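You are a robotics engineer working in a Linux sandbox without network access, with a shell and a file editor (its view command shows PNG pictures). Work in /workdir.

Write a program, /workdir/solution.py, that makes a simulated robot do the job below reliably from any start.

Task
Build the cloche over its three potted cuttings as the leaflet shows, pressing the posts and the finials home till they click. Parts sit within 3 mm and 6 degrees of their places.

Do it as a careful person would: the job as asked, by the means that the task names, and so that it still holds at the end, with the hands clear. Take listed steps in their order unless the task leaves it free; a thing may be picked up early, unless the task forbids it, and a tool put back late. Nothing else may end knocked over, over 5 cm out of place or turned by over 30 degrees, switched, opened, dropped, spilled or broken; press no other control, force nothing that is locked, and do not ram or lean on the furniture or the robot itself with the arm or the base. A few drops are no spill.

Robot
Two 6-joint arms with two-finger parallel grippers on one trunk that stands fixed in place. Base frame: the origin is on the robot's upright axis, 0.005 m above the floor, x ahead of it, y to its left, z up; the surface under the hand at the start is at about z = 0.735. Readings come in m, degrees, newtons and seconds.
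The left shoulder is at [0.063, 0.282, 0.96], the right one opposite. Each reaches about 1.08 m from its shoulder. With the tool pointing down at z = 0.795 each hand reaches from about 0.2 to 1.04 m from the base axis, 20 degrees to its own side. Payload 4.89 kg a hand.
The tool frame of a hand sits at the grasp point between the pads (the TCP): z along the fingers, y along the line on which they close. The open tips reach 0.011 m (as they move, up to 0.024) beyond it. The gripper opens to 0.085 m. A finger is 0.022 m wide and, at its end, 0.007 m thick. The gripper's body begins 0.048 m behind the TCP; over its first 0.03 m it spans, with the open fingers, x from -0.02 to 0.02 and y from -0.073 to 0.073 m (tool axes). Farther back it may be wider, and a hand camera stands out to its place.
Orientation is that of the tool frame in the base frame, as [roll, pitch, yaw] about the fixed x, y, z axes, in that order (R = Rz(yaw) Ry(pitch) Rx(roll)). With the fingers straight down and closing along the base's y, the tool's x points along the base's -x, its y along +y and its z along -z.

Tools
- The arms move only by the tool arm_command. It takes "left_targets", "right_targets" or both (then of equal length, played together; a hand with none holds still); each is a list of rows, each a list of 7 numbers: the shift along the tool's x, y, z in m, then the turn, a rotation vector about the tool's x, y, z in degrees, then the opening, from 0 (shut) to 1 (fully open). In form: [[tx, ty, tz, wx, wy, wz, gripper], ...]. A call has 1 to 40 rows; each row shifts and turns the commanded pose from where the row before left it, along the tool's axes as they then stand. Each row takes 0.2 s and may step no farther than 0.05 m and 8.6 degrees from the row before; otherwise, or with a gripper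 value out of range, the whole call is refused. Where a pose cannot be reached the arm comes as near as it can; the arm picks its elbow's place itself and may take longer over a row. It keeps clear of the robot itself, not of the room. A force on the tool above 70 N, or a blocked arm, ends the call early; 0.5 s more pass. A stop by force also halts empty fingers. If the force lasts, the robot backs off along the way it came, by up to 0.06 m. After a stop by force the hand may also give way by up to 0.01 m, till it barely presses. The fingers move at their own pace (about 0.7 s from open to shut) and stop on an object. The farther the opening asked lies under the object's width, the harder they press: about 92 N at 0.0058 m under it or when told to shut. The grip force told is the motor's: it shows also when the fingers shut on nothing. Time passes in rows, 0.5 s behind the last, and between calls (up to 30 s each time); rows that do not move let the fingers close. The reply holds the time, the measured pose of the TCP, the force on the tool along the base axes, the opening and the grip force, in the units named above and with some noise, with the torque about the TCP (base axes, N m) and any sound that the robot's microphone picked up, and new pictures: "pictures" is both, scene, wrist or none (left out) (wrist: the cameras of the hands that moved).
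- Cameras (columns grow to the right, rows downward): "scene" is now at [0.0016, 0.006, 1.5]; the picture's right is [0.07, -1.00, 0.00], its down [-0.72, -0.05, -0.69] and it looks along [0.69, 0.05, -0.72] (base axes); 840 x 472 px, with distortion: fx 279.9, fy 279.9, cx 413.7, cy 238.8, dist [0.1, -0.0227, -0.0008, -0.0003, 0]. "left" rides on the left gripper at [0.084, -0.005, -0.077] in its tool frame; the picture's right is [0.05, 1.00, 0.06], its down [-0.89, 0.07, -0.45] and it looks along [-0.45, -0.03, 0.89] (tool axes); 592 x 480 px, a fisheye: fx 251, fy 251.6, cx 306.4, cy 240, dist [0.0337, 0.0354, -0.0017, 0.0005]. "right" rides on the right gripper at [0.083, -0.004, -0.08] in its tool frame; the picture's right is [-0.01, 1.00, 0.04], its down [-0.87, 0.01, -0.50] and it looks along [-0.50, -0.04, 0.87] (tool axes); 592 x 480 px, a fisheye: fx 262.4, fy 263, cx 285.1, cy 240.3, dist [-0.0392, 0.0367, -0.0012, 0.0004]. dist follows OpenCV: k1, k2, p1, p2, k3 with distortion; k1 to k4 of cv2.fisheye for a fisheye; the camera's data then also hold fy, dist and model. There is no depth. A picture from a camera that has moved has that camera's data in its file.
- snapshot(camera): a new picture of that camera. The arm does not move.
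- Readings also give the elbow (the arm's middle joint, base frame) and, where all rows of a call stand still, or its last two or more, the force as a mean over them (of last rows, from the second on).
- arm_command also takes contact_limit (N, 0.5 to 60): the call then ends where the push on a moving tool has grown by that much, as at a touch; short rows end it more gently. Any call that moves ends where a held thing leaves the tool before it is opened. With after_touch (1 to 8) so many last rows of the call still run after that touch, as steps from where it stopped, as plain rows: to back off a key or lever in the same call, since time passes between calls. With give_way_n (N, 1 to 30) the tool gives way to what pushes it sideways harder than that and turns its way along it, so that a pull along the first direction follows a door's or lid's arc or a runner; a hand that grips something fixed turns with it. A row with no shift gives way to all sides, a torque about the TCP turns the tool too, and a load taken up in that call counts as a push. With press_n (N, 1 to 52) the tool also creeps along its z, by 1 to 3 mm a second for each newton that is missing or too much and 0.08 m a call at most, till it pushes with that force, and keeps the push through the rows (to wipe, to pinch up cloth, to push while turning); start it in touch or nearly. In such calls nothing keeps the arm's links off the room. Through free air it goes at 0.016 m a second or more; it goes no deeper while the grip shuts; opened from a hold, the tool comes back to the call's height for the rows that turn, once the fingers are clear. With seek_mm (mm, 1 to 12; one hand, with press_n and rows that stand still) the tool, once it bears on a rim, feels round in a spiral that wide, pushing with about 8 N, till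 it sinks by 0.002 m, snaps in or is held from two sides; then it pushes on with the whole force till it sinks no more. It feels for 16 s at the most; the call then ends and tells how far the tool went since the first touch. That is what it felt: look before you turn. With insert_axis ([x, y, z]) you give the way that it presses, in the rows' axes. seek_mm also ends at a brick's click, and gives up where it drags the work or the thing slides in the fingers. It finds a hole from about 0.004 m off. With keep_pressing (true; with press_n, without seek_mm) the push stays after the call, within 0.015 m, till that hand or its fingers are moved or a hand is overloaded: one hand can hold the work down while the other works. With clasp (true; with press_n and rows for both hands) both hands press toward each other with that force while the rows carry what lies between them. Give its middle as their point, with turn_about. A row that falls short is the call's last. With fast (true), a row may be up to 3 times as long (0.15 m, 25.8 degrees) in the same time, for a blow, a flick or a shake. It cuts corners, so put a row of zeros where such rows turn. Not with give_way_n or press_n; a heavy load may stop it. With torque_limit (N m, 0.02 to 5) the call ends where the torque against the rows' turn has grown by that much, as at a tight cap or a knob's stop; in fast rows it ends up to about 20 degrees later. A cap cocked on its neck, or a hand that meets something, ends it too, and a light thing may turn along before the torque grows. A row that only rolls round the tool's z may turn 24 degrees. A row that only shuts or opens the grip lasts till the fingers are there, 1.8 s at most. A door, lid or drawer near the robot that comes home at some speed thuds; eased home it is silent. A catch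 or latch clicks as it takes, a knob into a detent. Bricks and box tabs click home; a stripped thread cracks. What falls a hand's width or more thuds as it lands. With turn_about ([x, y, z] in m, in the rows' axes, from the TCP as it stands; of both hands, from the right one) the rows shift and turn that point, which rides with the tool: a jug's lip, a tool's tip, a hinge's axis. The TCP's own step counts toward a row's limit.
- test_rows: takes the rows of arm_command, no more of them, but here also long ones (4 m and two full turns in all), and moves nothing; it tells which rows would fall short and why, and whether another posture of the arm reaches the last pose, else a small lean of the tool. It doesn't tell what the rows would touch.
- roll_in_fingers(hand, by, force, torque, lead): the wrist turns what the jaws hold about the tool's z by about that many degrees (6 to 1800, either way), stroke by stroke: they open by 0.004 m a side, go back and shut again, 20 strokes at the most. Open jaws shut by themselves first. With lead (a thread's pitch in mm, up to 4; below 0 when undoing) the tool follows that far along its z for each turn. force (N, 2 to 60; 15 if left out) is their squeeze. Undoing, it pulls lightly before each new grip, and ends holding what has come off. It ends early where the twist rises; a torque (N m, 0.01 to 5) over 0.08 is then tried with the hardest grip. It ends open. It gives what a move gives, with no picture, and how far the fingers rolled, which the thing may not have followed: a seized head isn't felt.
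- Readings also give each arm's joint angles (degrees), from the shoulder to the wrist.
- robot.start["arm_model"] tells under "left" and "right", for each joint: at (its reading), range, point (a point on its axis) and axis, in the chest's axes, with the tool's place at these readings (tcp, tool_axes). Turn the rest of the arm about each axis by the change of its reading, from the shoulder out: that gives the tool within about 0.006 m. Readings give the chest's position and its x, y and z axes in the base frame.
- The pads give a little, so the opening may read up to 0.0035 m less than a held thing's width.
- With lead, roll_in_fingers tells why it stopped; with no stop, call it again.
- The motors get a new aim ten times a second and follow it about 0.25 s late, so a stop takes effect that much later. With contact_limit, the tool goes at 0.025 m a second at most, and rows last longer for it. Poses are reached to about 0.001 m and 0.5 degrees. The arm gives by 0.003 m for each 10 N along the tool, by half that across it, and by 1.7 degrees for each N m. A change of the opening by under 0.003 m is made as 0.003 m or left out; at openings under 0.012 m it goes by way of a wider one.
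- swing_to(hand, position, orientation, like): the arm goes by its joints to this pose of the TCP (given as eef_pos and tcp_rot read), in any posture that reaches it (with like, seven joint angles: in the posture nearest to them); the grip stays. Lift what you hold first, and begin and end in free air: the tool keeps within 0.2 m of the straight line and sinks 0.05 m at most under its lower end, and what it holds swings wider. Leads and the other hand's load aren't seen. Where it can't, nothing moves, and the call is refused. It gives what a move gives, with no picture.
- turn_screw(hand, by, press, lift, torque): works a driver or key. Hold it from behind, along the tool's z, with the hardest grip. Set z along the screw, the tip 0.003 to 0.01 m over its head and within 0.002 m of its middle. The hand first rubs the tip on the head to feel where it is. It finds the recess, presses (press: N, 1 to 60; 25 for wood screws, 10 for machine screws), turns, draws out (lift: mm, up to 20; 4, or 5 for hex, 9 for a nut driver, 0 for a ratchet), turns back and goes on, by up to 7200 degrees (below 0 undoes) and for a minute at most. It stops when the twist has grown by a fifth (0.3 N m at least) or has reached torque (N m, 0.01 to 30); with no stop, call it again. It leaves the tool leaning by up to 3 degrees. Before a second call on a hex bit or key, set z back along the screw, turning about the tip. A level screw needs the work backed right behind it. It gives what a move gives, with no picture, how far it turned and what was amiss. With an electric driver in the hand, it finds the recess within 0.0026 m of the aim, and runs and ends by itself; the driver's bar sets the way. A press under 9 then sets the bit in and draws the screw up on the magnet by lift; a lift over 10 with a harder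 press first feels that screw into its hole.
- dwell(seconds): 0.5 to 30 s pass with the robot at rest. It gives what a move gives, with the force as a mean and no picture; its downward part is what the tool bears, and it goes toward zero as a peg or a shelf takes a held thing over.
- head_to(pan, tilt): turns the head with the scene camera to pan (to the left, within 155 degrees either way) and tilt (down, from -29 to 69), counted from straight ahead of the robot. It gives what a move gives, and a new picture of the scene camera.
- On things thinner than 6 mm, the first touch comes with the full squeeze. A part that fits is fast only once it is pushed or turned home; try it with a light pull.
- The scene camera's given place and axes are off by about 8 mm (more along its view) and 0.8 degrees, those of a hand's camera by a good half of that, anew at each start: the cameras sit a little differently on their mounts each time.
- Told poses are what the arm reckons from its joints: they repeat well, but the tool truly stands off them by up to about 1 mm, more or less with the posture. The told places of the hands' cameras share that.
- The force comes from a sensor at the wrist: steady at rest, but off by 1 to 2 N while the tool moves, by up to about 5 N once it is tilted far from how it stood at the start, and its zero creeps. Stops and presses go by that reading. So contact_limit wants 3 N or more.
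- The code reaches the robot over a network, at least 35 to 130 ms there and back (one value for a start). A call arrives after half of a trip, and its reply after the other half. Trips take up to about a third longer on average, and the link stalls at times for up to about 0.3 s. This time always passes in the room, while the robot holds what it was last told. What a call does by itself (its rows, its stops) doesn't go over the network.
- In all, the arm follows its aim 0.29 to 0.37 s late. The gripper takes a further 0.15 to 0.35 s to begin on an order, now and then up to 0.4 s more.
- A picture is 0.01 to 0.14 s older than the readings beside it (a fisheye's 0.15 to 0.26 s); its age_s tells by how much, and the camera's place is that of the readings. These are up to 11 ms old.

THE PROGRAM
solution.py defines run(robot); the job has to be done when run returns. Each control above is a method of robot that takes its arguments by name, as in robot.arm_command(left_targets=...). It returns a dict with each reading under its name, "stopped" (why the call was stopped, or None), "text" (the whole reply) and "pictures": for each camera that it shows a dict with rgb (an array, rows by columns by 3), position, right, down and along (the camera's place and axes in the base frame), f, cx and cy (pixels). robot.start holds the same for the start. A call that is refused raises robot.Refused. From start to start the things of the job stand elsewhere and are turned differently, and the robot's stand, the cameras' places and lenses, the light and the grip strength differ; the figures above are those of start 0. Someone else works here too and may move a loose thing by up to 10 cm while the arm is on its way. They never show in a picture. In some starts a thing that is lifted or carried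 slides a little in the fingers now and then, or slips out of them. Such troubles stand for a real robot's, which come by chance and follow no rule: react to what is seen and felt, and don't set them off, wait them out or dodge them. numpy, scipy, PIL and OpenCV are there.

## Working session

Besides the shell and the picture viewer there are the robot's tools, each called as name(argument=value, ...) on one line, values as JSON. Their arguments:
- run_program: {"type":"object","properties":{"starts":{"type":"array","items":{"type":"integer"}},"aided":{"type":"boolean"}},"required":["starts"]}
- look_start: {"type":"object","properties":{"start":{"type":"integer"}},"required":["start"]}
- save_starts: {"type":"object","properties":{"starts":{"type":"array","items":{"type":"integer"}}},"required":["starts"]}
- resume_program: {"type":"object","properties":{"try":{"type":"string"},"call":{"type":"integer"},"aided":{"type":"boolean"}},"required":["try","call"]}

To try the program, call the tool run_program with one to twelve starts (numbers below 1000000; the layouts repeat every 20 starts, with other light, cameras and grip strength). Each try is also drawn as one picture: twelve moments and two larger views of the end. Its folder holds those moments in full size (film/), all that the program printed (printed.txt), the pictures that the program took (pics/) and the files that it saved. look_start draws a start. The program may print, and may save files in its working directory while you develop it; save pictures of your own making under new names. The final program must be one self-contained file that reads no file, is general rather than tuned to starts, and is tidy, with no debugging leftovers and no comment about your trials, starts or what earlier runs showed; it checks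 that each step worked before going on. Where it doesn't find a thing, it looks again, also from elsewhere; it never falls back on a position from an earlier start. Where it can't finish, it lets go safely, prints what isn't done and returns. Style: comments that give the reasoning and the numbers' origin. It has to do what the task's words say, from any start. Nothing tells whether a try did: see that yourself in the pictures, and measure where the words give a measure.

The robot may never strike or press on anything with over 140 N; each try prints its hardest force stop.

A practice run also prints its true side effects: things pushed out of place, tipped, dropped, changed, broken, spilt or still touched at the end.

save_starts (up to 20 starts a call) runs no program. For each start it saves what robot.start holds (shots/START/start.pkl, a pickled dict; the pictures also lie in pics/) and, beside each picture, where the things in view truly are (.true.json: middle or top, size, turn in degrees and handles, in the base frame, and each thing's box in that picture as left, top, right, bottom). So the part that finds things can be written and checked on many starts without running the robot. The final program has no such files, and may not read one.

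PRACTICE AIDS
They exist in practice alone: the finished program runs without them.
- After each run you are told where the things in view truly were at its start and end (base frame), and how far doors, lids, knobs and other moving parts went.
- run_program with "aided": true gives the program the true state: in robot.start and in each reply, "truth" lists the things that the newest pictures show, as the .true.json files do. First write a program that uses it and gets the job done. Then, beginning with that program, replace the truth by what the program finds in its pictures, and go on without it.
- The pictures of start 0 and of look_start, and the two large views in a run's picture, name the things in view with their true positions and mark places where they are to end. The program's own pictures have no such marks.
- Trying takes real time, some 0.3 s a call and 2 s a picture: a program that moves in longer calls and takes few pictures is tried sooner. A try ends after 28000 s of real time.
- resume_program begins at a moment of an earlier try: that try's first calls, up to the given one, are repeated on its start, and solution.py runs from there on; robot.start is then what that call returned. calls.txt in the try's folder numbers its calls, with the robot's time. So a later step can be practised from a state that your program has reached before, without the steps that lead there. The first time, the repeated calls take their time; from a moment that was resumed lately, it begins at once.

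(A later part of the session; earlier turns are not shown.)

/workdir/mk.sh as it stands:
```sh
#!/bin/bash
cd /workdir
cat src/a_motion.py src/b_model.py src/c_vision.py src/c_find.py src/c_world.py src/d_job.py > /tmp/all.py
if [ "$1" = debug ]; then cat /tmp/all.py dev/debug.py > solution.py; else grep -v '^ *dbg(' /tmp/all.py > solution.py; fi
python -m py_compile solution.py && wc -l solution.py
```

```bash
cd /workdir && cat src/c_vision.py src/c_find.py
```

```text
# ---------------------------------------------------------------------------
# Seeing: the parts' edges are fitted to those in the hands' pictures
# ---------------------------------------------------------------------------

PROFILE_STEP = 0.5      # pixels between the samples across an edge
FAINT_EDGE = 0.06       # a step in colour of this share of the brightness counts half


def nudge(amounts):
    """The small move by these three shifts in mm and three turns in degrees."""
    return shift(*np.multiply(amounts[:3], MM)) @ turn(*amounts[3:])


def gripper_solids(opening):
    """What the camera sees of its own gripper, in the tool's frame and a little too large."""
    half, tip = opening / 2 / MM, tip_reach(opening) / MM
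    shapes = [block(78, 100, -130, -56)]
    for s in (-1, 1):
        shapes += [block(24, 9, tip - 40, tip + 1, y=s * (half + 4.7)),
                   block(17, 11, tip - 50, tip - 4, y=s * (half + 13)),
                   block(42, 32, tip - 52, tip - 36, y=s * (half + 17))
                   + block(42, 70, -75, -50, y=s * 42)]
    return [Solid("gripper", np.array(shape) * MM) for shape in shapes]


class View:
    """A picture from a hand's fisheye camera."""

    def __init__(self, picture, hand):
        self.hand, self.tool, self.gripper = hand, hand.pose, gripper_solids(hand.width)
        axes = np.column_stack([picture["right"], picture["down"], picture["along"]])
        self.told = make_pose(picture["position"], Rotation.from_matrix(axes).as_matrix())
        self.focal = np.array([picture["f"], picture["fy"]])
        self.centre = np.array([picture["cx"], picture["cy"]])
        self.distortion = np.r_[1, picture["dist"]][::-1]
        self.rgb = np.asarray(picture["rgb"], np.float32)

    @property
    def pose(self):
        return self.told @ nudge(self.hand.mount)

    def project(self, points):
        seen = apply(inv(self.pose), points)
        aside = norm(seen[..., :2], axis=-1, keepdims=True) + 1e-12
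        angle = np.arctan2(aside, seen[..., 2:])
        spread = angle * np.polyval(self.distortion, angle ** 2)
        return self.centre + self.focal * seen[..., :2] / aside * spread

    def shows(self, points, parts=()):
        """Which of these points are in the lens's circle, behind neither the gripper nor a part."""
        pixels = self.project(points)
        size = np.array(self.rgb.shape[1::-1])
        shown = np.all((pixels > 3) & (pixels < size - 4), 1)
        shown &= norm(pixels - size / 2, axis=1) < 0.47 * size[0]
        for pose, solids in [(self.tool, self.gripper)] + [(p.pose, p.kind.solids) for p in parts]:
            eye, local = apply(inv(pose), self.pose[:3, 3]), apply(inv(pose), points)
            for solid in solids:
                if solid.stuff != "acrylic":
                    shown[shown] = ~solid.hides(eye, local[shown])
        return shown


def sample(image, pixels):
    return cv2.remap(image, pixels.astype(np.float32), None, cv2.INTER_LINEAR,
                     borderMode=cv2.BORDER_REPLICATE)


class Outline:
    """The edges that a part should show in a view, and what the picture has across each."""

    def __init__(self, view, part, parts, reach):
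        self.view = view
        points, along, left, right = part.kind.edges.transpose(1, 0, 2)
        gaze = unit(points - apply(inv(part.pose), view.pose[:3, 3]))
        facing = (left * gaze).sum(1) < 0, (right * gaze).sum(1) < 0
        bend = (left * right).sum(1)
        # The facets of a round side meet at a flat angle; they show only against the background.
        rounded = (bend > 0.7) & (bend < 0.9999)
        keep = np.where(rounded, facing[0] ^ facing[1], facing[0] | facing[1])
        keep &= abs((along * gaze).sum(1)) < 0.985
        keep[keep] = view.shows(apply(part.pose, (points + (left + right) * 0.15 * MM)[keep]), parts)
        self.points = apply(part.pose, points[keep])
        self.pixels = view.project(self.points)
        tangents = unit(view.project(apply(part.pose, (points + along * MM)[keep])) - self.pixels)
        self.normals = tangents[:, ::-1] * [1, -1]
        self.offsets = np.arange(-reach, reach + PROFILE_STEP / 2, PROFILE_STEP)
        self.steps = np.zeros((len(self.points), len(self.offsets)))
        if keep.any():
            across = self.pixels[:, None] + self.offsets[:, None] * self.normals[:, None]
            colours = np.mean([sample(view.rgb, across + t * tangents[:, None])
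                               for t in (-1.5, -0.5, 0.5, 1.5)], 0)
            slope = ndimage.gaussian_filter1d(colours, 1.1, 1, order=1, mode="nearest") / PROFILE_STEP
            # A change of hue tells a part from its shadow, so it counts double.
            slope = 2 * slope - slope.mean(2, keepdims=True)
            self.steps = norm(slope, axis=2) / (colours.mean((1, 2))[:, None] + 20)

    def peaks(self):
        """The strength (0 to 1) of the picture's edges along each profile, and their places."""
        before, here, after = (np.roll(self.steps, k, 1) for k in (1, 0, -1))
        is_peak = (here > before) & (here >= after)
        is_peak[:, [0, 1, -2, -1]] = False
        between = (after - before) / np.where(is_peak, 4 * here - 2 * before - 2 * after, np.inf)
        return (is_peak * here ** 2 / (here ** 2 + FAINT_EDGE ** 2),
                self.offsets + between * PROFILE_STEP)

    def match(self, expected, within):
        """The picture's edge nearest to each expected place, and how far it can be trusted."""
        strengths, places = self.peaks()
        trust = strengths * np.exp(-0.5 * ((places.T - expected).T / within) ** 2)
        best = np.arange(len(trust)), trust.argmax(1)
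        return places[best], trust[best]

    def moved(self, move):
        """By how many pixels each edge moves across itself when the part is moved so."""
        return ((self.view.project(apply(move, self.points)) - self.pixels) * self.normals).sum(1)


def shares(slopes):
    """Weights that give a few edges across a part as much say as the many along it."""
    ways = unit(slopes)
    spread = ways.T @ ways / max(len(ways), 1) + 0.04 * np.eye(ways.shape[1])
    leverage = ((ways @ inv(spread)) * ways).sum(1)
    return leverage / (leverage.sum() + 1e-9)


def search(strengths, slopes):
    """The move within -1..1 on each axis that lays the most edges on strong ones.

    slopes tells how many pixels each edge moves for each axis. Random moves are tried
    on blurred profiles, then ever closer round the best ones on ever sharper profiles.
    """
    random = np.random.default_rng(0)
    rows, weights = np.arange(len(slopes)), shares(slopes)
    best, spread = np.zeros((1, slopes.shape[1])), 1.0
    sweep = np.sqrt((slopes ** 2).sum(1) @ weights)
    for keep in (60, 30, 10, 1):
        blur = max(0.6, sweep * spread / 14) / PROFILE_STEP
        bell = -0.5 * (np.arange(-int(3 * blur), int(3 * blur) + 1) / blur) ** 2
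        field = np.exp(ndimage.grey_dilation(np.log(strengths + 1e-6), structure=bell[None]))
        tries = best[random.integers(len(best), size=2500)]
        tries = np.vstack([best, (tries + random.uniform(-spread, spread, tries.shape)).clip(-1, 1)])
        columns = np.rint(tries @ slopes.T / PROFILE_STEP + field.shape[1] // 2).astype(int)
        scores = field[rows, columns.clip(0, field.shape[1] - 1)] @ weights - 0.02 * (tries ** 2).sum(1)
        best, spread = tries[np.argsort(-scores)[:keep]], spread / 3
    return best[0]


def landmarks(part, parts):
    """What a part is known by: itself and its load, or the frame or roof that covers them."""
    load = [other for other in parts if other.carrier is part]
    covers = [other for name in COVERS for other in load if other.name == name]
    return covers[:1] or [part] + load


def outlines_of(part, views, parts, reach):
    return [Outline(view, piece, parts, reach) for view in views for piece in landmarks(part, parts)]


def agreement(part, views, parts):
    """How well a part's edges meet the pictures' where it is thought to be, from 0 to 1."""
    outlines = outlines_of(part, views, parts, 4)
    trust = np.concatenate([o.match(0, 0.7)[1] for o in outlines])
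    slopes = np.vstack([np.column_stack([o.moved(shift(*step)) for step in MM * np.eye(3)])
                        for o in outlines])
    return trust @ shares(slopes) * len(trust) / (len(trust) + 3)


def fit(part, views, parts, spans, pivot=None):
    """Moves a part so that its edges meet the pictures'; returns their agreement.

    spans: how far it may be off, as for nudge, in the frame of the pivot (by default the
    level frame at the part's middle). parts: all that may hide it, itself included.
    """
    pivot = shift(*part.middle()) if pivot is None else pivot
    axes = np.diag(spans)[np.flatnonzero(spans)]
    amounts = np.zeros(len(axes))

    def move(step):
        return pivot @ nudge((amounts + step) @ axes) @ inv(pivot @ nudge(amounts @ axes))

    for reach, share in ((50, 1.0), (14, 0.25), (4, 0), (4, 0)):
        outlines = outlines_of(part, views, parts, reach)
        slopes = np.vstack([np.column_stack([o.moved(move(step)) / 0.01
                                             for step in 0.01 * np.eye(len(axes))])
                            for o in outlines])
        if len(slopes) < 8:
            return 0.0
        step = np.zeros(len(axes))
        if share:
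            every = len(slopes) // 700 + 1
            strengths = np.vstack([o.peaks()[0] for o in outlines])
            step = share * search(strengths[::every], share * slopes[::every])
        else:
            for within in (1.0, 0.7, 0.7):
                places, trust = np.hstack([o.match(o.moved(move(step)), within) for o in outlines])
                # Neighbouring samples err alike, so together they count as a dozen
                # measurements of 0.3 pixels each, against the spans as two sigmas.
                weighted = slopes.T * trust * 12 / 0.3 ** 2 / len(trust)
                step = np.linalg.solve(weighted @ slopes + 4 * np.eye(len(axes)),
                                       weighted @ places - 4 * amounts)
        part.put(move(step) @ part.pose, part.carrier)
        amounts = amounts + step
    return agreement(part, views, parts)


def calibrate(base, views, hands):
    """Finds the cameras' mounts and the base's pose together; returns the base's true scale.

    The views look at the base from all round, so that an error of a mount moves it
    another way in each of them, while an error of its own pose moves it the same way.
    """
    start, matches = base.pose, []
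    for view in views:
        fit(base, [view], [base], (14, 14, 16, 0, 0, 4))
        outline = Outline(view, base, [base], 4)
        matches.append((outline, inv(base.pose), *outline.match(0, 1.5)))
        base.put(start)

    def set_up(x):
        for hand, mount in zip(hands, x[5:].reshape(-1, 6)):
            hand.mount = mount
        base.put(start @ nudge([*x[:3], 0, 0, x[3]]))
        return base.pose @ np.diag([*[1 + x[4] / 100] * 3, 1])

    def misses(x):
        scaled = set_up(x)
        # The mounts are off by some 4 mm and half a degree.
        return np.concatenate([(outline.moved(scaled @ back) - places) * np.sqrt(trust)
                               for outline, back, places, trust in matches]
                              + [x[5:] / np.tile([4, 4, 4, 0.5, 0.5, 0.5], len(hands))])

    x = np.zeros(5 + 6 * len(hands))
    for within in (1.5, 0.8, 0.6, 0.6):
        x = least_squares(misses, x, loss="soft_l1", f_scale=0.4).x
        scaled, back = set_up(x), inv(base.pose)
        matches = [(outline, back, *outline.match(outline.moved(scaled @ back), within))
                   for outline in outlines_of(base, views, [base], 10)]
    return 1 + x[4] / 100


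# ---------------------------------------------------------------------------
# Finding the parts on the table, roughly
# ---------------------------------------------------------------------------

CELL = 2.5 * MM
PLAN_X, PLAN_Y = np.arange(0.25, 1.15, CELL), np.arange(-0.75, 0.75, CELL)


def plan_points(height, every=1):
    x, y = np.meshgrid(PLAN_X[::every], PLAN_Y[::every])
    return np.dstack([x, y, np.full_like(x, height)])


def ramp(value, low, high):
    return np.clip((value - low) / (high - low), 0, 1)


def signs(view, table):
    """For each kind of surface, how much each pixel looks like it, from 0 to 1.

    Colours are taken as logarithms against the table's, which cancels the light's and the
    camera's cast. So measured, red over green is -0.25 for the paint and the panes' edges,
    0.15 for brass and 0.6 for clay and leaves; blue over green is -0.65 for brass.
    """
    logs = np.log(cv2.GaussianBlur(view.rgb, (0, 0), 0.7) + 4)
    middle = plan_points(table, 8)[15:-15, 12:-14].reshape(-1, 3)
    middle = middle[view.shows(middle)]
    if len(middle):
        logs -= np.median(sample(logs, view.project(middle)[None])[0], 0)
    red, light, blue = logs[..., 0] - logs[..., 1], logs[..., 1], logs[..., 2] - logs[..., 1]
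    disc = cv2.getStructuringElement(cv2.MORPH_ELLIPSE, (9, 9))
    # Upright edges all run towards the pixel that lies straight below the camera.
    rows, columns = np.indices(light.shape)
    outward = unit(np.dstack([columns, rows]) - view.project(view.pose[:3, 3] - UP))
    across, down = cv2.Scharr(light, -1, 1, 0) / 32, cv2.Scharr(light, -1, 0, 1) / 32
    upright = (abs(across * outward[..., 1] - down * outward[..., 0])
               - 2 * abs(across * outward[..., 0] + down * outward[..., 1])).astype(np.float32)
    return {
        "table": ramp(abs(red), 0.15, 0.08) * ramp(abs(blue), 0.2, 0.12) * ramp(light, -0.45, -0.25),
        "paint": ramp(red, -0.08, -0.2),
        "leaf": ramp(red, 0.25, 0.45) * ramp(blue, -0.7, -0.4),
        "brass": ramp(blue + np.maximum(red, 0) / 2, -0.07, -0.3) * ramp(abs(red - 0.15), 0.35, 0.23),
        "acrylic": ramp(cv2.morphologyEx(red, cv2.MORPH_BLACKHAT, disc), 0.02, 0.1)
        * ramp(light, -0.4, -0.2),
        # A post mirrors what is round it; only its grooves are always dark.
        "groove": ramp(cv2.dilate(upright, None), 0.02, 0.1) * ramp(abs(red - 0.05), 0.25, 0.15),
    }


def small_spots(layer):
    """A layer without whatever is longer than 50 mm, such as the hedge's yellow leaves."""
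    half = round(0.025 / CELL)
    longer = np.zeros_like(layer)
    for angle in np.radians(np.arange(0, 180, 10)):
        end = np.rint(half * np.array([np.cos(angle), np.sin(angle)])).astype(int)
        line = cv2.line(np.zeros((2 * half + 1,) * 2, np.uint8), half - end, half + end, 1)
        longer = np.maximum(longer, cv2.morphologyEx(layer, cv2.MORPH_OPEN, line))
    return np.maximum(layer - cv2.dilate(longer, None, iterations=2), 0)


class Plan:
    """The table as seen from straight above, put together from several views."""

    def __init__(self, views, table, scale):
        self.views, self.table, self.size = views, table, scale * MM
        self.signs = [signs(view, table) for view in views]
        # The fence and the hedge have specks of every colour, but no table round them.
        self.on_table = ndimage.gaussian_filter(self.layer("table", 0), 0.03 / CELL) ** 2

    def layer(self, surface, height):
        """The signs of a surface at a height in mm: the views agree only on what is that high."""
        points = plan_points(self.table + height * self.size, 4)
        cells = np.dstack(np.meshgrid(np.arange(len(PLAN_X)), np.arange(len(PLAN_Y)))) / 4
        total, weights = 0.0, 0.02
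        for view, found in zip(self.views, self.signs):
            away = norm(points - view.pose[:3, 3], axis=2)
            weight = view.shows(points.reshape(-1, 3)).reshape(away.shape) / (1 + (away / 0.35) ** 6)
            weight = sample(weight.astype(np.float32), cells)
            pixels = sample(view.project(points).astype(np.float32), cells)
            total, weights = total + weight * sample(found[surface], pixels), weights + weight
        return total / weights

    def stencil(self, shapes, yaw):
        """A filter that adds up the means over some (weight, outline in mm) shapes."""
        half = int(max(abs(np.array(shape)[:, :2]).sum(1).max() for _, shape in shapes)
                   * self.size / CELL) + 1
        stencil = np.zeros((2 * half + 1,) * 2, np.float32)
        for weight, shape in shapes:
            corners = apply(turn(z=yaw), shape)[:, :2] * self.size / CELL + half
            fine = np.zeros((4 * len(stencil),) * 2, np.float32)
            cv2.fillConvexPoly(fine, cv2.convexHull(np.rint(4 * corners + 1.5).astype(np.int32)), 1)
            stencil += weight * 16 / fine.sum() * cv2.resize(fine, stencil.shape,
                                                             interpolation=cv2.INTER_AREA)
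        return stencil

    def matches(self, layers, yaws=(0,), count=4, apart=0.03):
        """The poses on the table that suit some (layer, shapes) pairs best."""
        scores, angles = np.full(layers[0][0].shape, -np.inf), np.zeros(layers[0][0].shape)
        for yaw in yaws:
            score = sum(cv2.filter2D(layer, -1, self.stencil(shapes, yaw)) for layer, shapes in layers)
            angles[score > scores], scores = yaw, np.maximum(score, scores)
        points, found, least = plan_points(self.table), [], max(0.02, scores.max() / 8)
        while len(found) < count and scores.max() > least:
            cell = np.unravel_index(scores.argmax(), scores.shape)
            found.append(shift(*points[cell]) @ turn(z=angles[cell]))
            scores[norm(points - points[cell], axis=2) < apart] = -np.inf
        return found

    def candidates(self, part, pieces):
        """The places on the table where these landmarks of a part show, the clearest first."""
        def patch(length, width, x=0.0, y=0.0):
            return block(length, width, 0, 0, x, y)

        def contrast(length, width, margin, weight=1.0, place=(0, 0)):
            """The mean over a rectangle less the mean over a margin round it."""
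            inner, outer = length * width, (length + 2 * margin) * (width + 2 * margin)
            weight *= outer / (outer - inner)
            return [(weight, patch(length, width, *place)),
                    (-weight, patch(length + 2 * margin, width + 2 * margin, *place))]

        name, yaws = pieces[0].name, range(0, 180, 4)
        foot = (pieces[0].pose[2, 3] - part.pose[2, 3]) / self.size
        slots = [(piece.name, piece.local[:2, 3] / self.size) for piece in pieces[1:]]
        if name == "base":
            shapes = contrast(BASE_LENGTH, BASE_WIDTH, 20)
            return self.matches([(self.layer("paint", BASE_TOP), shapes)], yaws, apart=0.1)
        if name == "frame":
            shapes = contrast(151, 94, 21, -0.8) + contrast(192, 135, 20, 0.4)
            return self.matches([(self.layer("paint", foot + FRAME_HEIGHT), shapes)], yaws, apart=0.1)
        if name == "roof":
            return self.matches([(self.layer("paint", foot + RIDGE_TOP), contrast(178, 17, 25)),
                                 (self.layer("paint", foot + 12), contrast(178, 122, 25, 0.5))],
                                yaws, count=10, apart=0.05)
        if name == "pot":
            return self.matches([(self.layer("leaf", z), contrast(32, 32, 8, 0.5)) for z in (40, 60)],
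                                count=8, apart=0.035)
        if name == "finial":
            layer = small_spots(self.layer("brass", 9)) * self.on_table
            return self.matches([(layer, contrast(22, 12, 10))], range(0, 180, 15), 6, apart=0.02)
        if name == "post stand" and slots:
            layer = np.sort([self.layer("groove", z) for z in (40, 60, 80, 100)], 0)[:2].mean(0)
            shapes = [s for _, place in slots for s in contrast(16, 16, 16, 1 / len(slots), place)]
            return self.matches([(layer, shapes)], range(0, 360, 4), count=3)
        if name == "pane stand" and slots:
            layer = self.layer("acrylic", PANE_FLOOR + PANE_HEIGHT)
            shapes = [s for pane, place in slots
                      for s in contrast(PANE_LENGTHS[pane], 4, 12, 1 / len(slots), place)]
            return self.matches([(layer, shapes)], range(0, 360, 3), count=3)
        return []
```

```bash
cd /workdir && cat dev/debug.py dev/rl.py dev/mkres.py dev/sumrun.sh dev/t_dir.py; cat runs/019_start23/dbg.txt | tail -40; cat runs/019_start23/printed.txt | tail -20
```

```text
import pickle, time, traceback, sys
np.set_printoptions(precision=1, suppress=True, linewidth=200)
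LOG, DBG = [], open('dbg.txt', 'w')
NAMES = {'cloche base': 'base', 'potted coleus cutting': 'pot', 'short acrylic pane': 'short pane', 'long acrylic pane': 'long pane', 'cloche top frame': 'frame', 'cloche roof': 'roof', 'grooved post': 'post', 'brass finial': 'finial'}
CALLS = [0]
def dbg(*a): print('%4d' % CALLS[0], *[round(float(x), 2) if isinstance(x, (float, np.floating)) else x for x in a], file=DBG, flush=True)
def _err(part, view):
    C = [t for t in (view.truth or []) if NAMES.get(t['name']) == part.name]
    if not C: return ''
    c = part.middle(); t = min(C, key=lambda t: norm(t['centre'] - c))
    e = (t['centre'] - c) * 1e3
    if part.is_upright(): e[2] = (t['foot_top_z'][0] - part.pose[2, 3]) * 1e3
    yaw = (t['yaw'] - bearing(part.pose[:3, 0 if part.is_upright() else 2]) + 45) % 90 - 45
    return 'err %s yaw %.1f tilt %s%s' % (e, yaw, t['tilt'], ' BIG' if norm(e) > 3 else '')
def _wrap(cls, name, after):
    inner = getattr(cls, name)
    def outer(self, *a, **k):
        DEPTH.append(name); before = a[0].pose if a and isinstance(a[0], Part) else None
        try: r = inner(self, *a, **k)
        finally: DEPTH.pop()
        after(self, r, before, *a); return r
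    setattr(cls, name, outer)
DEPTH = []
def _look(self, hand):
    r = self.robot.snapshot(camera=hand.side); CALLS[0] += 1
    v = View(r['pictures'][hand.side], hand); v.truth = r.get('truth')
    LOG.append(dict(call=CALLS[0], tag=sys._getframe(1).f_code.co_name, side=hand.side, pic={k: x for k, x in r['pictures'][hand.side].items() if k != 'rgb'}, tool=hand.pose, width=hand.width, truth=v.truth, scale=self.scale, table=self.table, mounts=[h.mount for h in self.hands],
                    parts=[(q.name, q.local, None if q.carrier is None else q.carrier.side if q.carrier in self.hands else self.parts.index(q.carrier)) for q in self.parts]))
    return v
World.look = _look
_wrap(World, 'locate', lambda w, r, b, p, V: 'take_stock' in DEPTH or dbg('locate', p.name, r, agreement(p, V, w.others()), 'moved', (p.pose - b)[:2, 3] * 1e3, _err(p, V[0])))
_wrap(World, 'note_grip', lambda w, r, b, p, h: dbg('grip', p.name, h.side, h.width / MM, h.squeeze, (p.pose - b)[:3, 3] @ h.pose[:3, :3] * 1e3, turn_vector(inv(b) @ p.pose), 'posture %.2f %.0f %.0f' % h.posture(h.pose), 'lean %.0f' % angle_between(h.pose[:3, 2], -UP)))
_wrap(World, 'note_slide', lambda w, r, b, p, v: dbg('SLIDE' if distance(b, p.pose) > 1e-5 else 'held', p.name, agreement(p, [v], w.others()), (p.pose - b)[:3, 3] * 1e3, _err(p, v)))
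_wrap(World, 'shows_seated', lambda w, r, b, p, V: dbg('SET', p.name, r, agreement(p, V, w.others()), _err(p, V[0])))
_wrap(World, 'measure', lambda w, r, b, V: dbg('measure', r, w.scale * 100, w.table * 1e3, *[h.mount for h in w.hands]))
def _stock(w, r, b, V):
    for p in w.parts:
        near = sorted(V, key=lambda v: distance(v.tool, p.pose))[:4]
        dbg('stock', p.name, *((p.pose[:3, 3] * 1e3, agreement(p, near, w.others()), _err(p, near[0])) if p.is_found() else ['MISSING']))
_wrap(World, 'take_stock', _stock)
_read = Hand.read
def _reading(self, reply):
    _read(self, reply)
    if reply is not self.robot.start: CALLS[0] += 1
    if reply.get('heard') or reply.get('stopped') and 'as much as was asked' not in reply['stopped'].replace('by as much as','as much as'): dbg('EVENT', reply.get('heard'), reply.get('stopped'))
Hand.read = _reading
Setback.__init__ = lambda self, *a: (dbg('SETBACK', *a), Exception.__init__(self, *a))[1]
_run = run
def run(robot):
    try: _run(robot)
    except Exception: traceback.print_exc(file=sys.stdout)
    pickle.dump(LOG, open('log.pkl', 'wb'))
import pickle, glob, time, types, sys
from PIL import Image
exec(open('/tmp/all.py').read()); dbg=lambda *a:None
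np.set_printoptions(precision=2, suppress=True, linewidth=200)
_s=open('/workdir/dev/vis.py').read(); exec(_s[_s.index('NAMES ='):_s.index('RUNS=')]+_s[_s.index('def overlay'):_s.index('def loadcal')])
class Run:
    def __init__(s,d):
        s.d=d if '/' in d else '/workdir/runs/'+d; s.L=pickle.load(open(s.d+'/log.pkl','rb')); s.P=sorted(glob.glob(s.d+'/pics/*.png'),key=lambda f:int(f.split('/')[-1].split('_')[0]))[3:]; s.kits={}
    def index(s,call): return next(i for i,l in enumerate(s.L) if l['call']>=call)
    def get(s,i,state=None):
        l=s.L[i]; m=s.L[i if state is None else state]
        H=[type('H',(),dict(side=k,mount=x,pose=l['tool'],width=l['width']))() for k,x in zip(('left','right'),m['mounts'])]
        w=World.__new__(World); w.hands=H; w.table=m['table']; w.scale=m['scale']
        if w.scale not in s.kits: s.kits[w.scale]=make_kit(w.scale)
        w.kit=s.kits[w.scale]; w.parts=[Part(w.kit[n],p) for n,p,c in m['parts']]; w.base=w.parts[0]
        for p,(_,_,c) in zip(w.parts,m['parts']): p.carrier=None if c is None else H[c=='right'] if isinstance(c,str) else w.parts[c]
        v=View(dict(l['pic'],rgb=np.array(Image.open(s.P[i]).convert('RGB'))),H[l['side']=='right']); v.truth=l['truth']; v.tag=l['tag']; v.call=l['call']
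        return w,v
def nearest(w,v,name=None): return min((p for p in w.parts if p.kind.seats and name in(None,p.name)),key=lambda p:norm((p.middle()-v.tool[:3,3])[:2]))
"""mkres.py RUN CALL 'python code using b, w, hand(side)' : solution.py that resumes with the world as logged at the look with this call."""
import sys,pickle,base64,subprocess
L=pickle.load(open(f'/workdir/runs/{sys.argv[1]}/log.pkl','rb')); l=next(l for l in L if l['call']>=int(sys.argv[2])); l0=next(l for l in L if l['tag']=='pick')
st=dict(scale=l['scale'],table=l['table'],mounts=[m.tolist() for m in l['mounts']],states=[[(n,p.tolist(),c) for n,p,c in x['parts']] for x in (l0,l)])
subprocess.run(['/workdir/mk.sh','debug'])
open('/workdir/solution.py','a').write(f'''
ST={dict(st,scale=float(st['scale']),table=float(st['table']))!r}
def _survey(b):
    w=b.world; w.unpack(ST['scale']); w.table=ST['table']; CALLS[0]={sys.argv[2]}
    for h,m in zip(b.hands,ST['mounts']): h.mount=np.array(m)
    for i,state in enumerate(ST['states']):
        for p,(n,P,c) in zip(w.parts,state):
            old=(p.pose,p.carrier)
            p.local=np.array(P); p.carrier=None if c is None else b.hands[c=='right'] if isinstance(c,str) else w.parts[c]
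            if isinstance(c,str): p.carrier.opening=p.kind.shut; p.haunts=[old]
        if i==0: w.mark_out()
    left,right=b.hands
    exec({sys.argv[3] if len(sys.argv)>3 else 'pass'!r},dict(globals(),**locals()))
Builder.survey=_survey
''')
#!/bin/bash
for d in /workdir/runs/$1_start*; do echo "== $d $(tail -1 $d/calls.txt | cut -c1-40)"; grep -E "TOP|SETBACK|SLIDE|BIG|MISSING|OFFSET|STAND|SET .* False|locate .* False|EVENT" $d/dbg.txt | grep -v "EVENT snap None" | grep -v "as much as was asked" | grep -v "stock .*BIG" | cut -c1-130; echo "wiggles: $(grep -c wiggle $d/dbg.txt) bears: $(grep -c bear $d/dbg.txt) snaps: $(grep -c 'EVENT snap' $d/dbg.txt)"; tail -1 $d/printed.txt; done
from rl import *
for d in sys.argv[1:]:
    r=Run(d); o=[]
    for i,l in enumerate(r.L):
        if l['tag']=='pick':
            w,v=r.get(i); p=nearest(w,v)
            if p.name=='finial':
                t=min((t for t in v.truth if 'finial' in t['name']),key=lambda t:norm(t['centre']-p.middle()),default=None)
                if t is None or norm(t['centre']-p.middle())>.02: continue
                P=p.pose; m=shift(*p.middle()[:2],w.table); R=[]
                for yaw in range(0,360,30): p.put(m@turn(z=yaw)@LYING); R.append((fit(p,[v],w.others(),(14,14,0,0,0,16)),p.pose[:3,2]))
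                p.put(m); qs=fit(p,[v],w.others(),(14,14,0,0,0,0))
                q,z=max(R,key=lambda r:r[0]); o.append('%s %.2f/%.2f s%.2f'%('L' if t['tilt']==90 else 'S',q,max(a for a,b in R if b@z<.9),qs))
    print(d[-7:],*o,sep=' | ')
 477 stock post stand [434.6 312.5 735.4] 0.74 
 477 stock pane stand [609.3 345.2 735.4] 0.67 
 477 stock frame [703.6 116.2 867.5] 0.68 err [-0.6 -0.2  1.5] yaw 0.0 tilt 0
 477 stock roof [703.6 116.2 874.9] 0.62 err [-0.6 -0.2  1.1] yaw 0.0 tilt 0
 477 stock pot [706.2  65.8 743. ] 0.08 err [-0.2 -0.8  1. ] yaw -28.0 tilt 0
 477 stock pot [701.  166.7 743. ] 0.31 err [-1.  -0.7  1. ] yaw 25.0 tilt 0
 477 stock pot [703.6 116.2 743. ] 0.09 err [-0.6 -1.2  1. ] yaw -4.0 tilt 0
 477 stock finial [699.6 194.2 934.3] 0.54 err [-0.6  0.8  1.7] yaw -4.0 tilt 0
 477 stock finial [ 441.6 -194.3  743. ] 0.6 err [ 0.4 -1.3  1. ] yaw 1.0 tilt 90
 477 stock post [649.6  25.4 745.1] 0.57 err [-0.6 -1.4  0.9] yaw 0.0 tilt 0
 477 stock short pane [708.2  28.5 760.6] 0.0 err [-0.2 -0.5  0.4] yaw 0.0 tilt 0
 477 stock post [640.5 200.9 745.1] 0.58 err [-1.5 -0.9  0.9] yaw 0.0 tilt 0
 477 stock short pane [699.  204.  760.6] 0.0 err [-1.  -1.   0.4] yaw 0.0 tilt 0
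 477 stock post [766.7  31.5 745.1] 0.58 err [-0.7 -0.5  0.9] yaw 0.0 tilt 0
 477 stock long pane [645.1 113.2 760.6] 0.0 err [-1.1 -1.2  0.4] yaw 0.0 tilt 0
 477 stock post [757.6 207.  745.1] 0.59 err [-0.6 -1.   0.9] yaw 0.0 tilt 0
 477 stock long pane [762.1 119.3 760.6] 0.0 err [-0.1 -1.3  0.4] yaw 0.0 tilt 0
 477 finial cost 10.95
 480 locate finial True 0.61 moved [-0.7 -0.7] err [-1.9  0.1  1. ] yaw -10.5 tilt 90
 483 SETBACK the fingers met something on their way to the finial
 502 stock base [703.  116.8 735.4] 0.61 err [ 0.  -1.8  0.6] yaw 0.1 tilt 0
 502 stock post stand [434.9 312.5 735.4] 0.7 
 502 stock pane stand [609.4 345.7 735.4] 0.72 
 502 stock frame [703.  116.8 867.5] 0.54 err [ 0.  -0.8  1.5] yaw 0.1 tilt 0
 502 stock roof [703.  116.8 874.9] 0.61 err [ 0.  -0.8  1.1] yaw 0.1 tilt 0
 502 stock pot [705.5  66.3 743. ] 0.3 err [ 0.5 -1.3  1. ] yaw -27.9 tilt 0
 502 stock pot [700.4 167.3 743. ] 0.3 err [-0.4 -1.3  1. ] yaw 25.1 tilt 0
 502 stock pot [703.  116.8 743. ] 0.0 err [ 0.  -1.8  1. ] yaw -3.9 tilt 0
 502 stock finial [699.  194.8 934.3] 0.76 err [0.  0.2 1.7] yaw -3.9 tilt 0
 502 stock finial [ 443.5 -205.6  735.4] 0.56 err [-6.5 -4.4  0.6] yaw -18.0 tilt 90 BIG
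 502 stock post [648.9  26.1 745.1] 0.57 err [ 0.1 -2.1  0.9] yaw 0.1 tilt 0
 502 stock short pane [707.4  29.1 760.6] 0.0 err [ 0.6 -1.1  0.4] yaw 0.1 tilt 0
 502 stock post [640.  201.6 745.1] 0.5 err [-1.  -1.6  0.9] yaw 0.1 tilt 0
 502 stock short pane [698.5 204.6 760.6] 0.0 err [-0.5 -1.6  0.4] yaw 0.1 tilt 0
 502 stock post [766.   32.  745.1] 0.22 err [ 0.  -1.   0.9] yaw 0.1 tilt 0
 502 stock long pane [644.4 113.8 760.6] 0.0 err [-0.4 -1.8  0.4] yaw 0.1 tilt 0
 502 stock post [757.  207.5 745.1] 0.6 err [-0.  -1.5  0.9] yaw 0.1 tilt 0
 502 stock long pane [761.5 119.8 760.6] 0.0 err [ 0.5 -1.8  0.4] yaw 0.1 tilt 0
 504 locate finial True 0.74 moved [-1.1 10.4] err [-0.4 -0.4  1. ] yaw 1.2 tilt 90
 504 SETBACK no hand can take the finial to its place
Setback: the fingers met something on their way to the finial.
Setback: the fingers met something on their way to the finial.
Setback: the fingers met something on their way to the finial.
Setback: the fingers met something on their way to the finial.
Setback: the fingers met something on their way to the finial.
Setback: no hand can take the finial to its place.
Giving up: no hand can take the finial to its place.
Not built in: finial.
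```

```bash
cd /workdir && grep -v stock runs/019_start23/dbg.txt | tail -32; sed -n 378,386p runs/019_start23/calls.txt | cut -c1-400; ls runs/019_start23
```

```text
 337 locate finial True 0.79 moved [-0.8 -1.8] err [ 0.7 -0.4  1. ] yaw -0.5 tilt 90
 341 grip finial right 15.6 23.1 [ 0.  -0.2 -0. ] [-0.   0.  -0.1] posture 0.57 -5 -172 lean 30
 348 touch finial -0.55
 354 locate finial True 0.7 moved [-1.6  0.9] err [0.6 0.1 0.6] yaw -3.0 tilt 0
 356 locate finial True 0.72 moved [ 0.  -0.7] err [0.6 0.8 0.6] yaw -3.0 tilt 0
 360 grip finial left 15.6 22.7 [ 0.  -0.2 -0. ] [-0.  0. -0.] posture 0.56 -0 -42 lean 0
 363 held finial 0.58 [-0.  0.  0.] err [-0.2 -0.7  1. ] yaw -3.0 tilt 0
 363 locate base True 0.59 moved [0.  0.9] err [ 0.1 -2.2  0.6] yaw 0.2 tilt 0
 372 touch finial 2.16
 372   push [0.5 0.3 2.3] [0. 0. 0.] []
 373   push [0.4 0.3 6.8] [ 0.1 -0.1 -0.2] []
 374 EVENT snap None
 374   push [-1.2 -1.4 13.1] [ 0.1 -0.2 -1.2] ['snap']
 378 locate base True 0.59 moved [-0.1  0.3] err [ 0.2 -2.5  0.6] yaw 0.3 tilt 0
 378 SET finial True 0.5 err [-0.1 -0.4  1.7] yaw -3.7 tilt 0
 378 finial cost 10.96
 380 locate finial True 0.59 moved [ 1.2 -1.5] err [ 1.6 -0.8  1. ] yaw 9.3 tilt 90
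 383 SETBACK the fingers met something on their way to the finial
 402 finial cost 10.95
 405 locate finial True 0.61 moved [ 0.4 -1.3] err [ 0.8 -0.2  1. ] yaw 4.1 tilt 90
 408 SETBACK the fingers met something on their way to the finial
 427 finial cost 10.94
 430 locate finial True 0.59 moved [-1.1 -0.9] err [ 1.3 -0.6  1. ] yaw 8.3 tilt 90
 433 SETBACK the fingers met something on their way to the finial
 452 finial cost 10.97
 455 locate finial True 0.64 moved [ 0.1 -0.4] err [ 0.4 -0.4  1. ] yaw 2.7 tilt 90
 458 SETBACK the fingers met something on their way to the finial
 477 finial cost 10.95
 480 locate finial True 0.61 moved [-0.7 -0.7] err [-1.9  0.1  1. ] yaw -10.5 tilt 90
 483 SETBACK the fingers met something on their way to the finial
 504 locate finial True 0.74 moved [-1.1 10.4] err [-0.4 -0.4  1. ] yaw 1.2 tilt 90
 504 SETBACK no hand can take the finial to its place
378 694.0 s snapshot
379 703.4 s arm_command
380 703.5 s snapshot
381 705.4 s arm_command
382 706.4 s arm_command
383 707.4 s arm_command
384 708.7 s arm_command
385 710.1 s arm_command
386 714.4 s arm_command
calls.txt
dbg.txt
film
film.png
log.pkl
pics
printed.txt
solution.py
```

```bash
cd /workdir && export OMP_NUM_THREADS=1 && python dev/mkres.py 019_start23 378 '
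import types
_ac=b.world.robot.arm_command
def ac(**k):
    r=_ac(**k); print({a:(len(v) if isinstance(v,list) else v) for a,v in k.items()}, r["text"][:700]); return r
class R:
    def __init__(s,r): s.r=r
    def __getattr__(s,n): return ac if n=="arm_command" else getattr(s.r,n)
for h in b.hands: h.robot=R(h.robot)
try: b.advance("finial")
except Setback as e: print(e)
for h in b.hands: print(h.side,h.posture(h.aim),h.aim[:3,3]*1e3,h.pose[:3,3]*1e3)
raise GiveUp("x")
' && cp solution.py /tmp/res.py
```

```text
1653 solution.py
```

resume_program(try="019_start23", call=378, aided=true)

```text
start 23: the program ran to its end; ended at 715 s after 8 calls; force stops 0; side effects: none; picture: runs/020_start23/film.png
truly, at the start (base frame, m): cloche base middle [0.702, 0.115, 0.749], turned -87.0 degrees; potted coleus cutting middle [0.513, 0.02, 0.779], turned -155.0 degrees; potted coleus cutting middle [0.485, 0.122, 0.779], turned -5.0 degrees; potted coleus cutting middle [0.491, -0.345, 0.779], turned 63.0 degrees; short acrylic pane middle [0.562, 0.32, 0.797], turned 118.0 degrees; short acrylic pane middle [0.593, 0.337, 0.797], turned 118.0 degrees; long acrylic pane middle [0.624, 0.354, 0.797], turned 118.0 degrees; long acrylic pane middle [0.655, 0.37, 0.797], turned 118.0 degrees; cloche top frame middle [0.535, -0.168, 0.743], turned -92.0 degrees; cloche roof middle [0.706, -0.213, 0.776], turned -106.0 degrees; grooved post middle [0.419, 0.384, 0.81], turned -47.0 degrees; grooved post middle [0.429, 0.336, 0.81], turned -134.0 degrees; grooved post middle [0.439, 0.288, 0.81], turned 82.0 degrees; grooved post middle [0.449, 0.24, 0.81], turned -116.0 degrees; brass finial middle [0.437, -0.21, 0.744], turned -108.0 degrees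; brass finial middle [0.587, -0.323, 0.744], turned -16.0 degrees
truly, at the end (base frame, m): cloche base middle [0.703, 0.115, 0.749], turned -87.0 degrees; potted coleus cutting middle [0.7, 0.166, 0.787], turned 103.0 degrees; potted coleus cutting middle [0.703, 0.115, 0.787], turned -76.0 degrees; potted coleus cutting middle [0.706, 0.065, 0.787], turned 95.0 degrees; short acrylic pane middle [0.708, 0.028, 0.814], turned -177.0 degrees; short acrylic pane middle [0.698, 0.203, 0.814], turned -177.0 degrees; long acrylic pane middle [0.644, 0.112, 0.814], turned 93.0 degrees; long acrylic pane middle [0.762, 0.118, 0.814], turned 93.0 degrees; cloche top frame middle [0.703, 0.116, 0.876], turned 93.0 degrees; cloche roof middle [0.703, 0.116, 0.916], turned -87.0 degrees; grooved post middle [0.757, 0.206, 0.813], turned 3.0 degrees; grooved post middle [0.766, 0.031, 0.813], turned -177.0 degrees; grooved post middle [0.639, 0.2, 0.813], turned 3.0 degrees; grooved post middle [0.649, 0.024, 0.813], turned -177.0 degrees; brass finial middle [0.437, -0.21, 0.744], turned -108.0 degrees; brass finial middle [0.699, 0.195, 0.951], turned -91.0 degrees
ft (np.float64(0.7408369953414216), np.float64(-21.765229631248133), np.float64(-136.24691637877484)) [ 435.9 -217.8  763.7] [ 435.4 -217.6  946. ]
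right (np.float64(0.4159827770229485), np.float64(0.04060418540088051), np.float64(-28.314673228544944)) [ 358.8 -429.5 1075.1] [ 358.8 -429.5 1075.1]
Giving up: x.
{'left_targets': 3} t: 708.7
left_eef_pos: [0.4354, -0.2176, 0.946]
left_tcp_rot: [179.9, 30.0, -107.0]
left_wrist_force: [-0.5, -1.1, 0.4]
left_mean force: [-0.67, -0.9, 0.33]
left_torque: [0.11, 0.02, 0.01]
left_width: 0.0296
left_grip_force: 0.2
left_joint angles: [56.3, 51.3, 0.0, 44.0, 75.1, 112.7, 133.5]
left_elbow: [0.2378, 0.1401, 1.226]
right_eef_pos: [0.3588, -0.4296, 1.0751]
right_tcp_rot: [-179.9, 0.1, -180.0]
right_wrist_force: [0.9, -0.6, 0.3]
right_mean force: [0.89, -0.66, 0.54]
right_torque: [0.09, 0.13, 0.01]
right_width: 0.0291
right_grip_force: 0.1
right_joint angles: [-28.4, -32.0, 0.0, 122.5, 90.6, 90.1, -28.4]
right_elbow: [-0.1348, -0.307, 1.3201]
left joints allow a turn about the tool'
{'right_targets': 3} t: 710.1
left_eef_pos: [0.4354, -0.2176, 0.946]
left_tcp_rot: [179.9, 30.0, -107.0]
left_wrist_force: [-0.7, -0.7, 0.3]
left_mean force: [-0.72, -0.87, 0.33]
left_torque: [0.05, -0.01, -0.02]
left_width: 0.0296
left_grip_force: 0.2
left_joint angles: [56.3, 51.3, 0.0, 44.0, 75.1, 112.7, 133.5]
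left_elbow: [0.2378, 0.1401, 1.226]
right_eef_pos: [0.3588, -0.4296, 1.0751]
right_tcp_rot: [-179.9, 0.1, -180.0]
right_wrist_force: [0.7, -0.7, 0.6]
right_mean force: [0.9, -0.68, 0.56]
right_torque: [0.1, 0.11, 0.01]
right_width: 0.0291
right_grip_force: 0.2
right_joint angles: [-28.4, -32.0, 0.0, 122.5, 90.6, 90.1, -28.4]
right_elbow: [-0.1348, -0.307, 1.3201]
right joints allow a turn about the too
{'left_targets': 20} t: 714.8
left_eef_pos: [0.3591, 0.4302, 1.0746]
left_tcp_rot: [-179.9, 0.1, -180.0]
left_wrist_force: [-0.1, -1.1, -0.3]
left_torque: [0.18, -0.02, -0.03]
left_width: 0.0296
left_grip_force: 0.0
left_joint angles: [-28.7, -32.0, 0.0, 122.5, 90.6, 89.8, -28.7]
left_elbow: [-0.1341, 0.3061, 1.3209]
right_eef_pos: [0.3589, -0.4295, 1.0751]
right_tcp_rot: [-179.9, 0.1, -180.0]
right_wrist_force: [1.1, -0.6, 0.8]
right_torque: [0.09, 0.14, 0.01]
right_width: 0.0291
right_grip_force: 0.0
right_joint angles: [-28.4, -32.0, 0.0, 122.5, 90.6, 90.1, -28.3]
right_elbow: [-0.1348, -0.307, 1.3201]
left joints allow a turn about the tool's z of: [140.0, -200.0]
chest position: [0.0, 0.0, 0.9601]
chest axe
Not built in: finial.
```

```bash
cd /workdir && grep -E "targets|left_eef|left_joint|left_tcp|short|reach|stop" runs/020_start23/printed.txt | head -40
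```

```text
{'left_targets': 30} t: 703.3
left_eef_pos: [0.4354, -0.2176, 0.9457]
left_tcp_rot: [179.9, 30.0, -107.0]
left_joint angles: [56.4, 51.3, 0.0, 43.9, 75.0, 112.7, 133.5]
left hand out of reach, approached as far as the arm can: row 27 (row 27: the arm would meet the other arm; short by 0.035 m and 0.0 degrees)
{'left_targets': 28} t: 705.4
left_eef_pos: [0.4354, -0.2176, 0.946]
left_tcp_rot: [179.9, 30.0, -107.0]
left_joint angles: [56.3, 51.3, 0.0, 44.0, 75.1, 112.7, 133.5]
left hand out of reach, approached as far as the arm can: row 1 (row 1: the arm would meet the other arm; short by 0.005 m and 0.0 degrees)
{'left_targets': 40, 'contact_limit': 5} t: 706.4
left_eef_pos: [0.4354, -0.2176, 0.946]
left_tcp_rot: [179.9, 30.0, -107.0]
left_joint angles: [56.3, 51.3, 0.0, 44.0, 75.1, 112.7, 133.5]
left hand out of reach, approached as far as the arm can: row 1 (row 1: the arm would meet the other arm; short by 0.004 m and 0.0 degrees)
{'left_targets': 6, 'contact_limit': 5} t: 707.4
left_eef_pos: [0.4354, -0.2176, 0.946]
left_tcp_rot: [179.9, 30.0, -107.0]
left_joint angles: [56.3, 51.3, 0.0, 44.0, 75.1, 112.7, 133.5]
left hand out of reach, approached as far as the arm can: row 1 (row 1: the arm would meet the other arm; short by 0.004 m and 0.0 degrees)
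{'left_targets': 3} t: 708.7
left_eef_pos: [0.4354, -0.2176, 0.946]
left_tcp_rot: [179.9, 30.0, -107.0]
left_joint angles: [56.3, 51.3, 0.0, 44.0, 75.1, 112.7, 133.5]
{'right_targets': 3} t: 710.1
left_eef_pos: [0.4354, -0.2176, 0.946]
left_tcp_rot: [179.9, 30.0, -107.0]
left_joint angles: [56.3, 51.3, 0.0, 44.0, 75.1, 112.7, 133.5]
{'left_targets': 20} t: 714.8
left_eef_pos: [0.3591, 0.4302, 1.0746]
left_tcp_rot: [-179.9, 0.1, -180.0]
left_joint angles: [-28.7, -32.0, 0.0, 122.5, 90.6, 89.8, -28.7]
```

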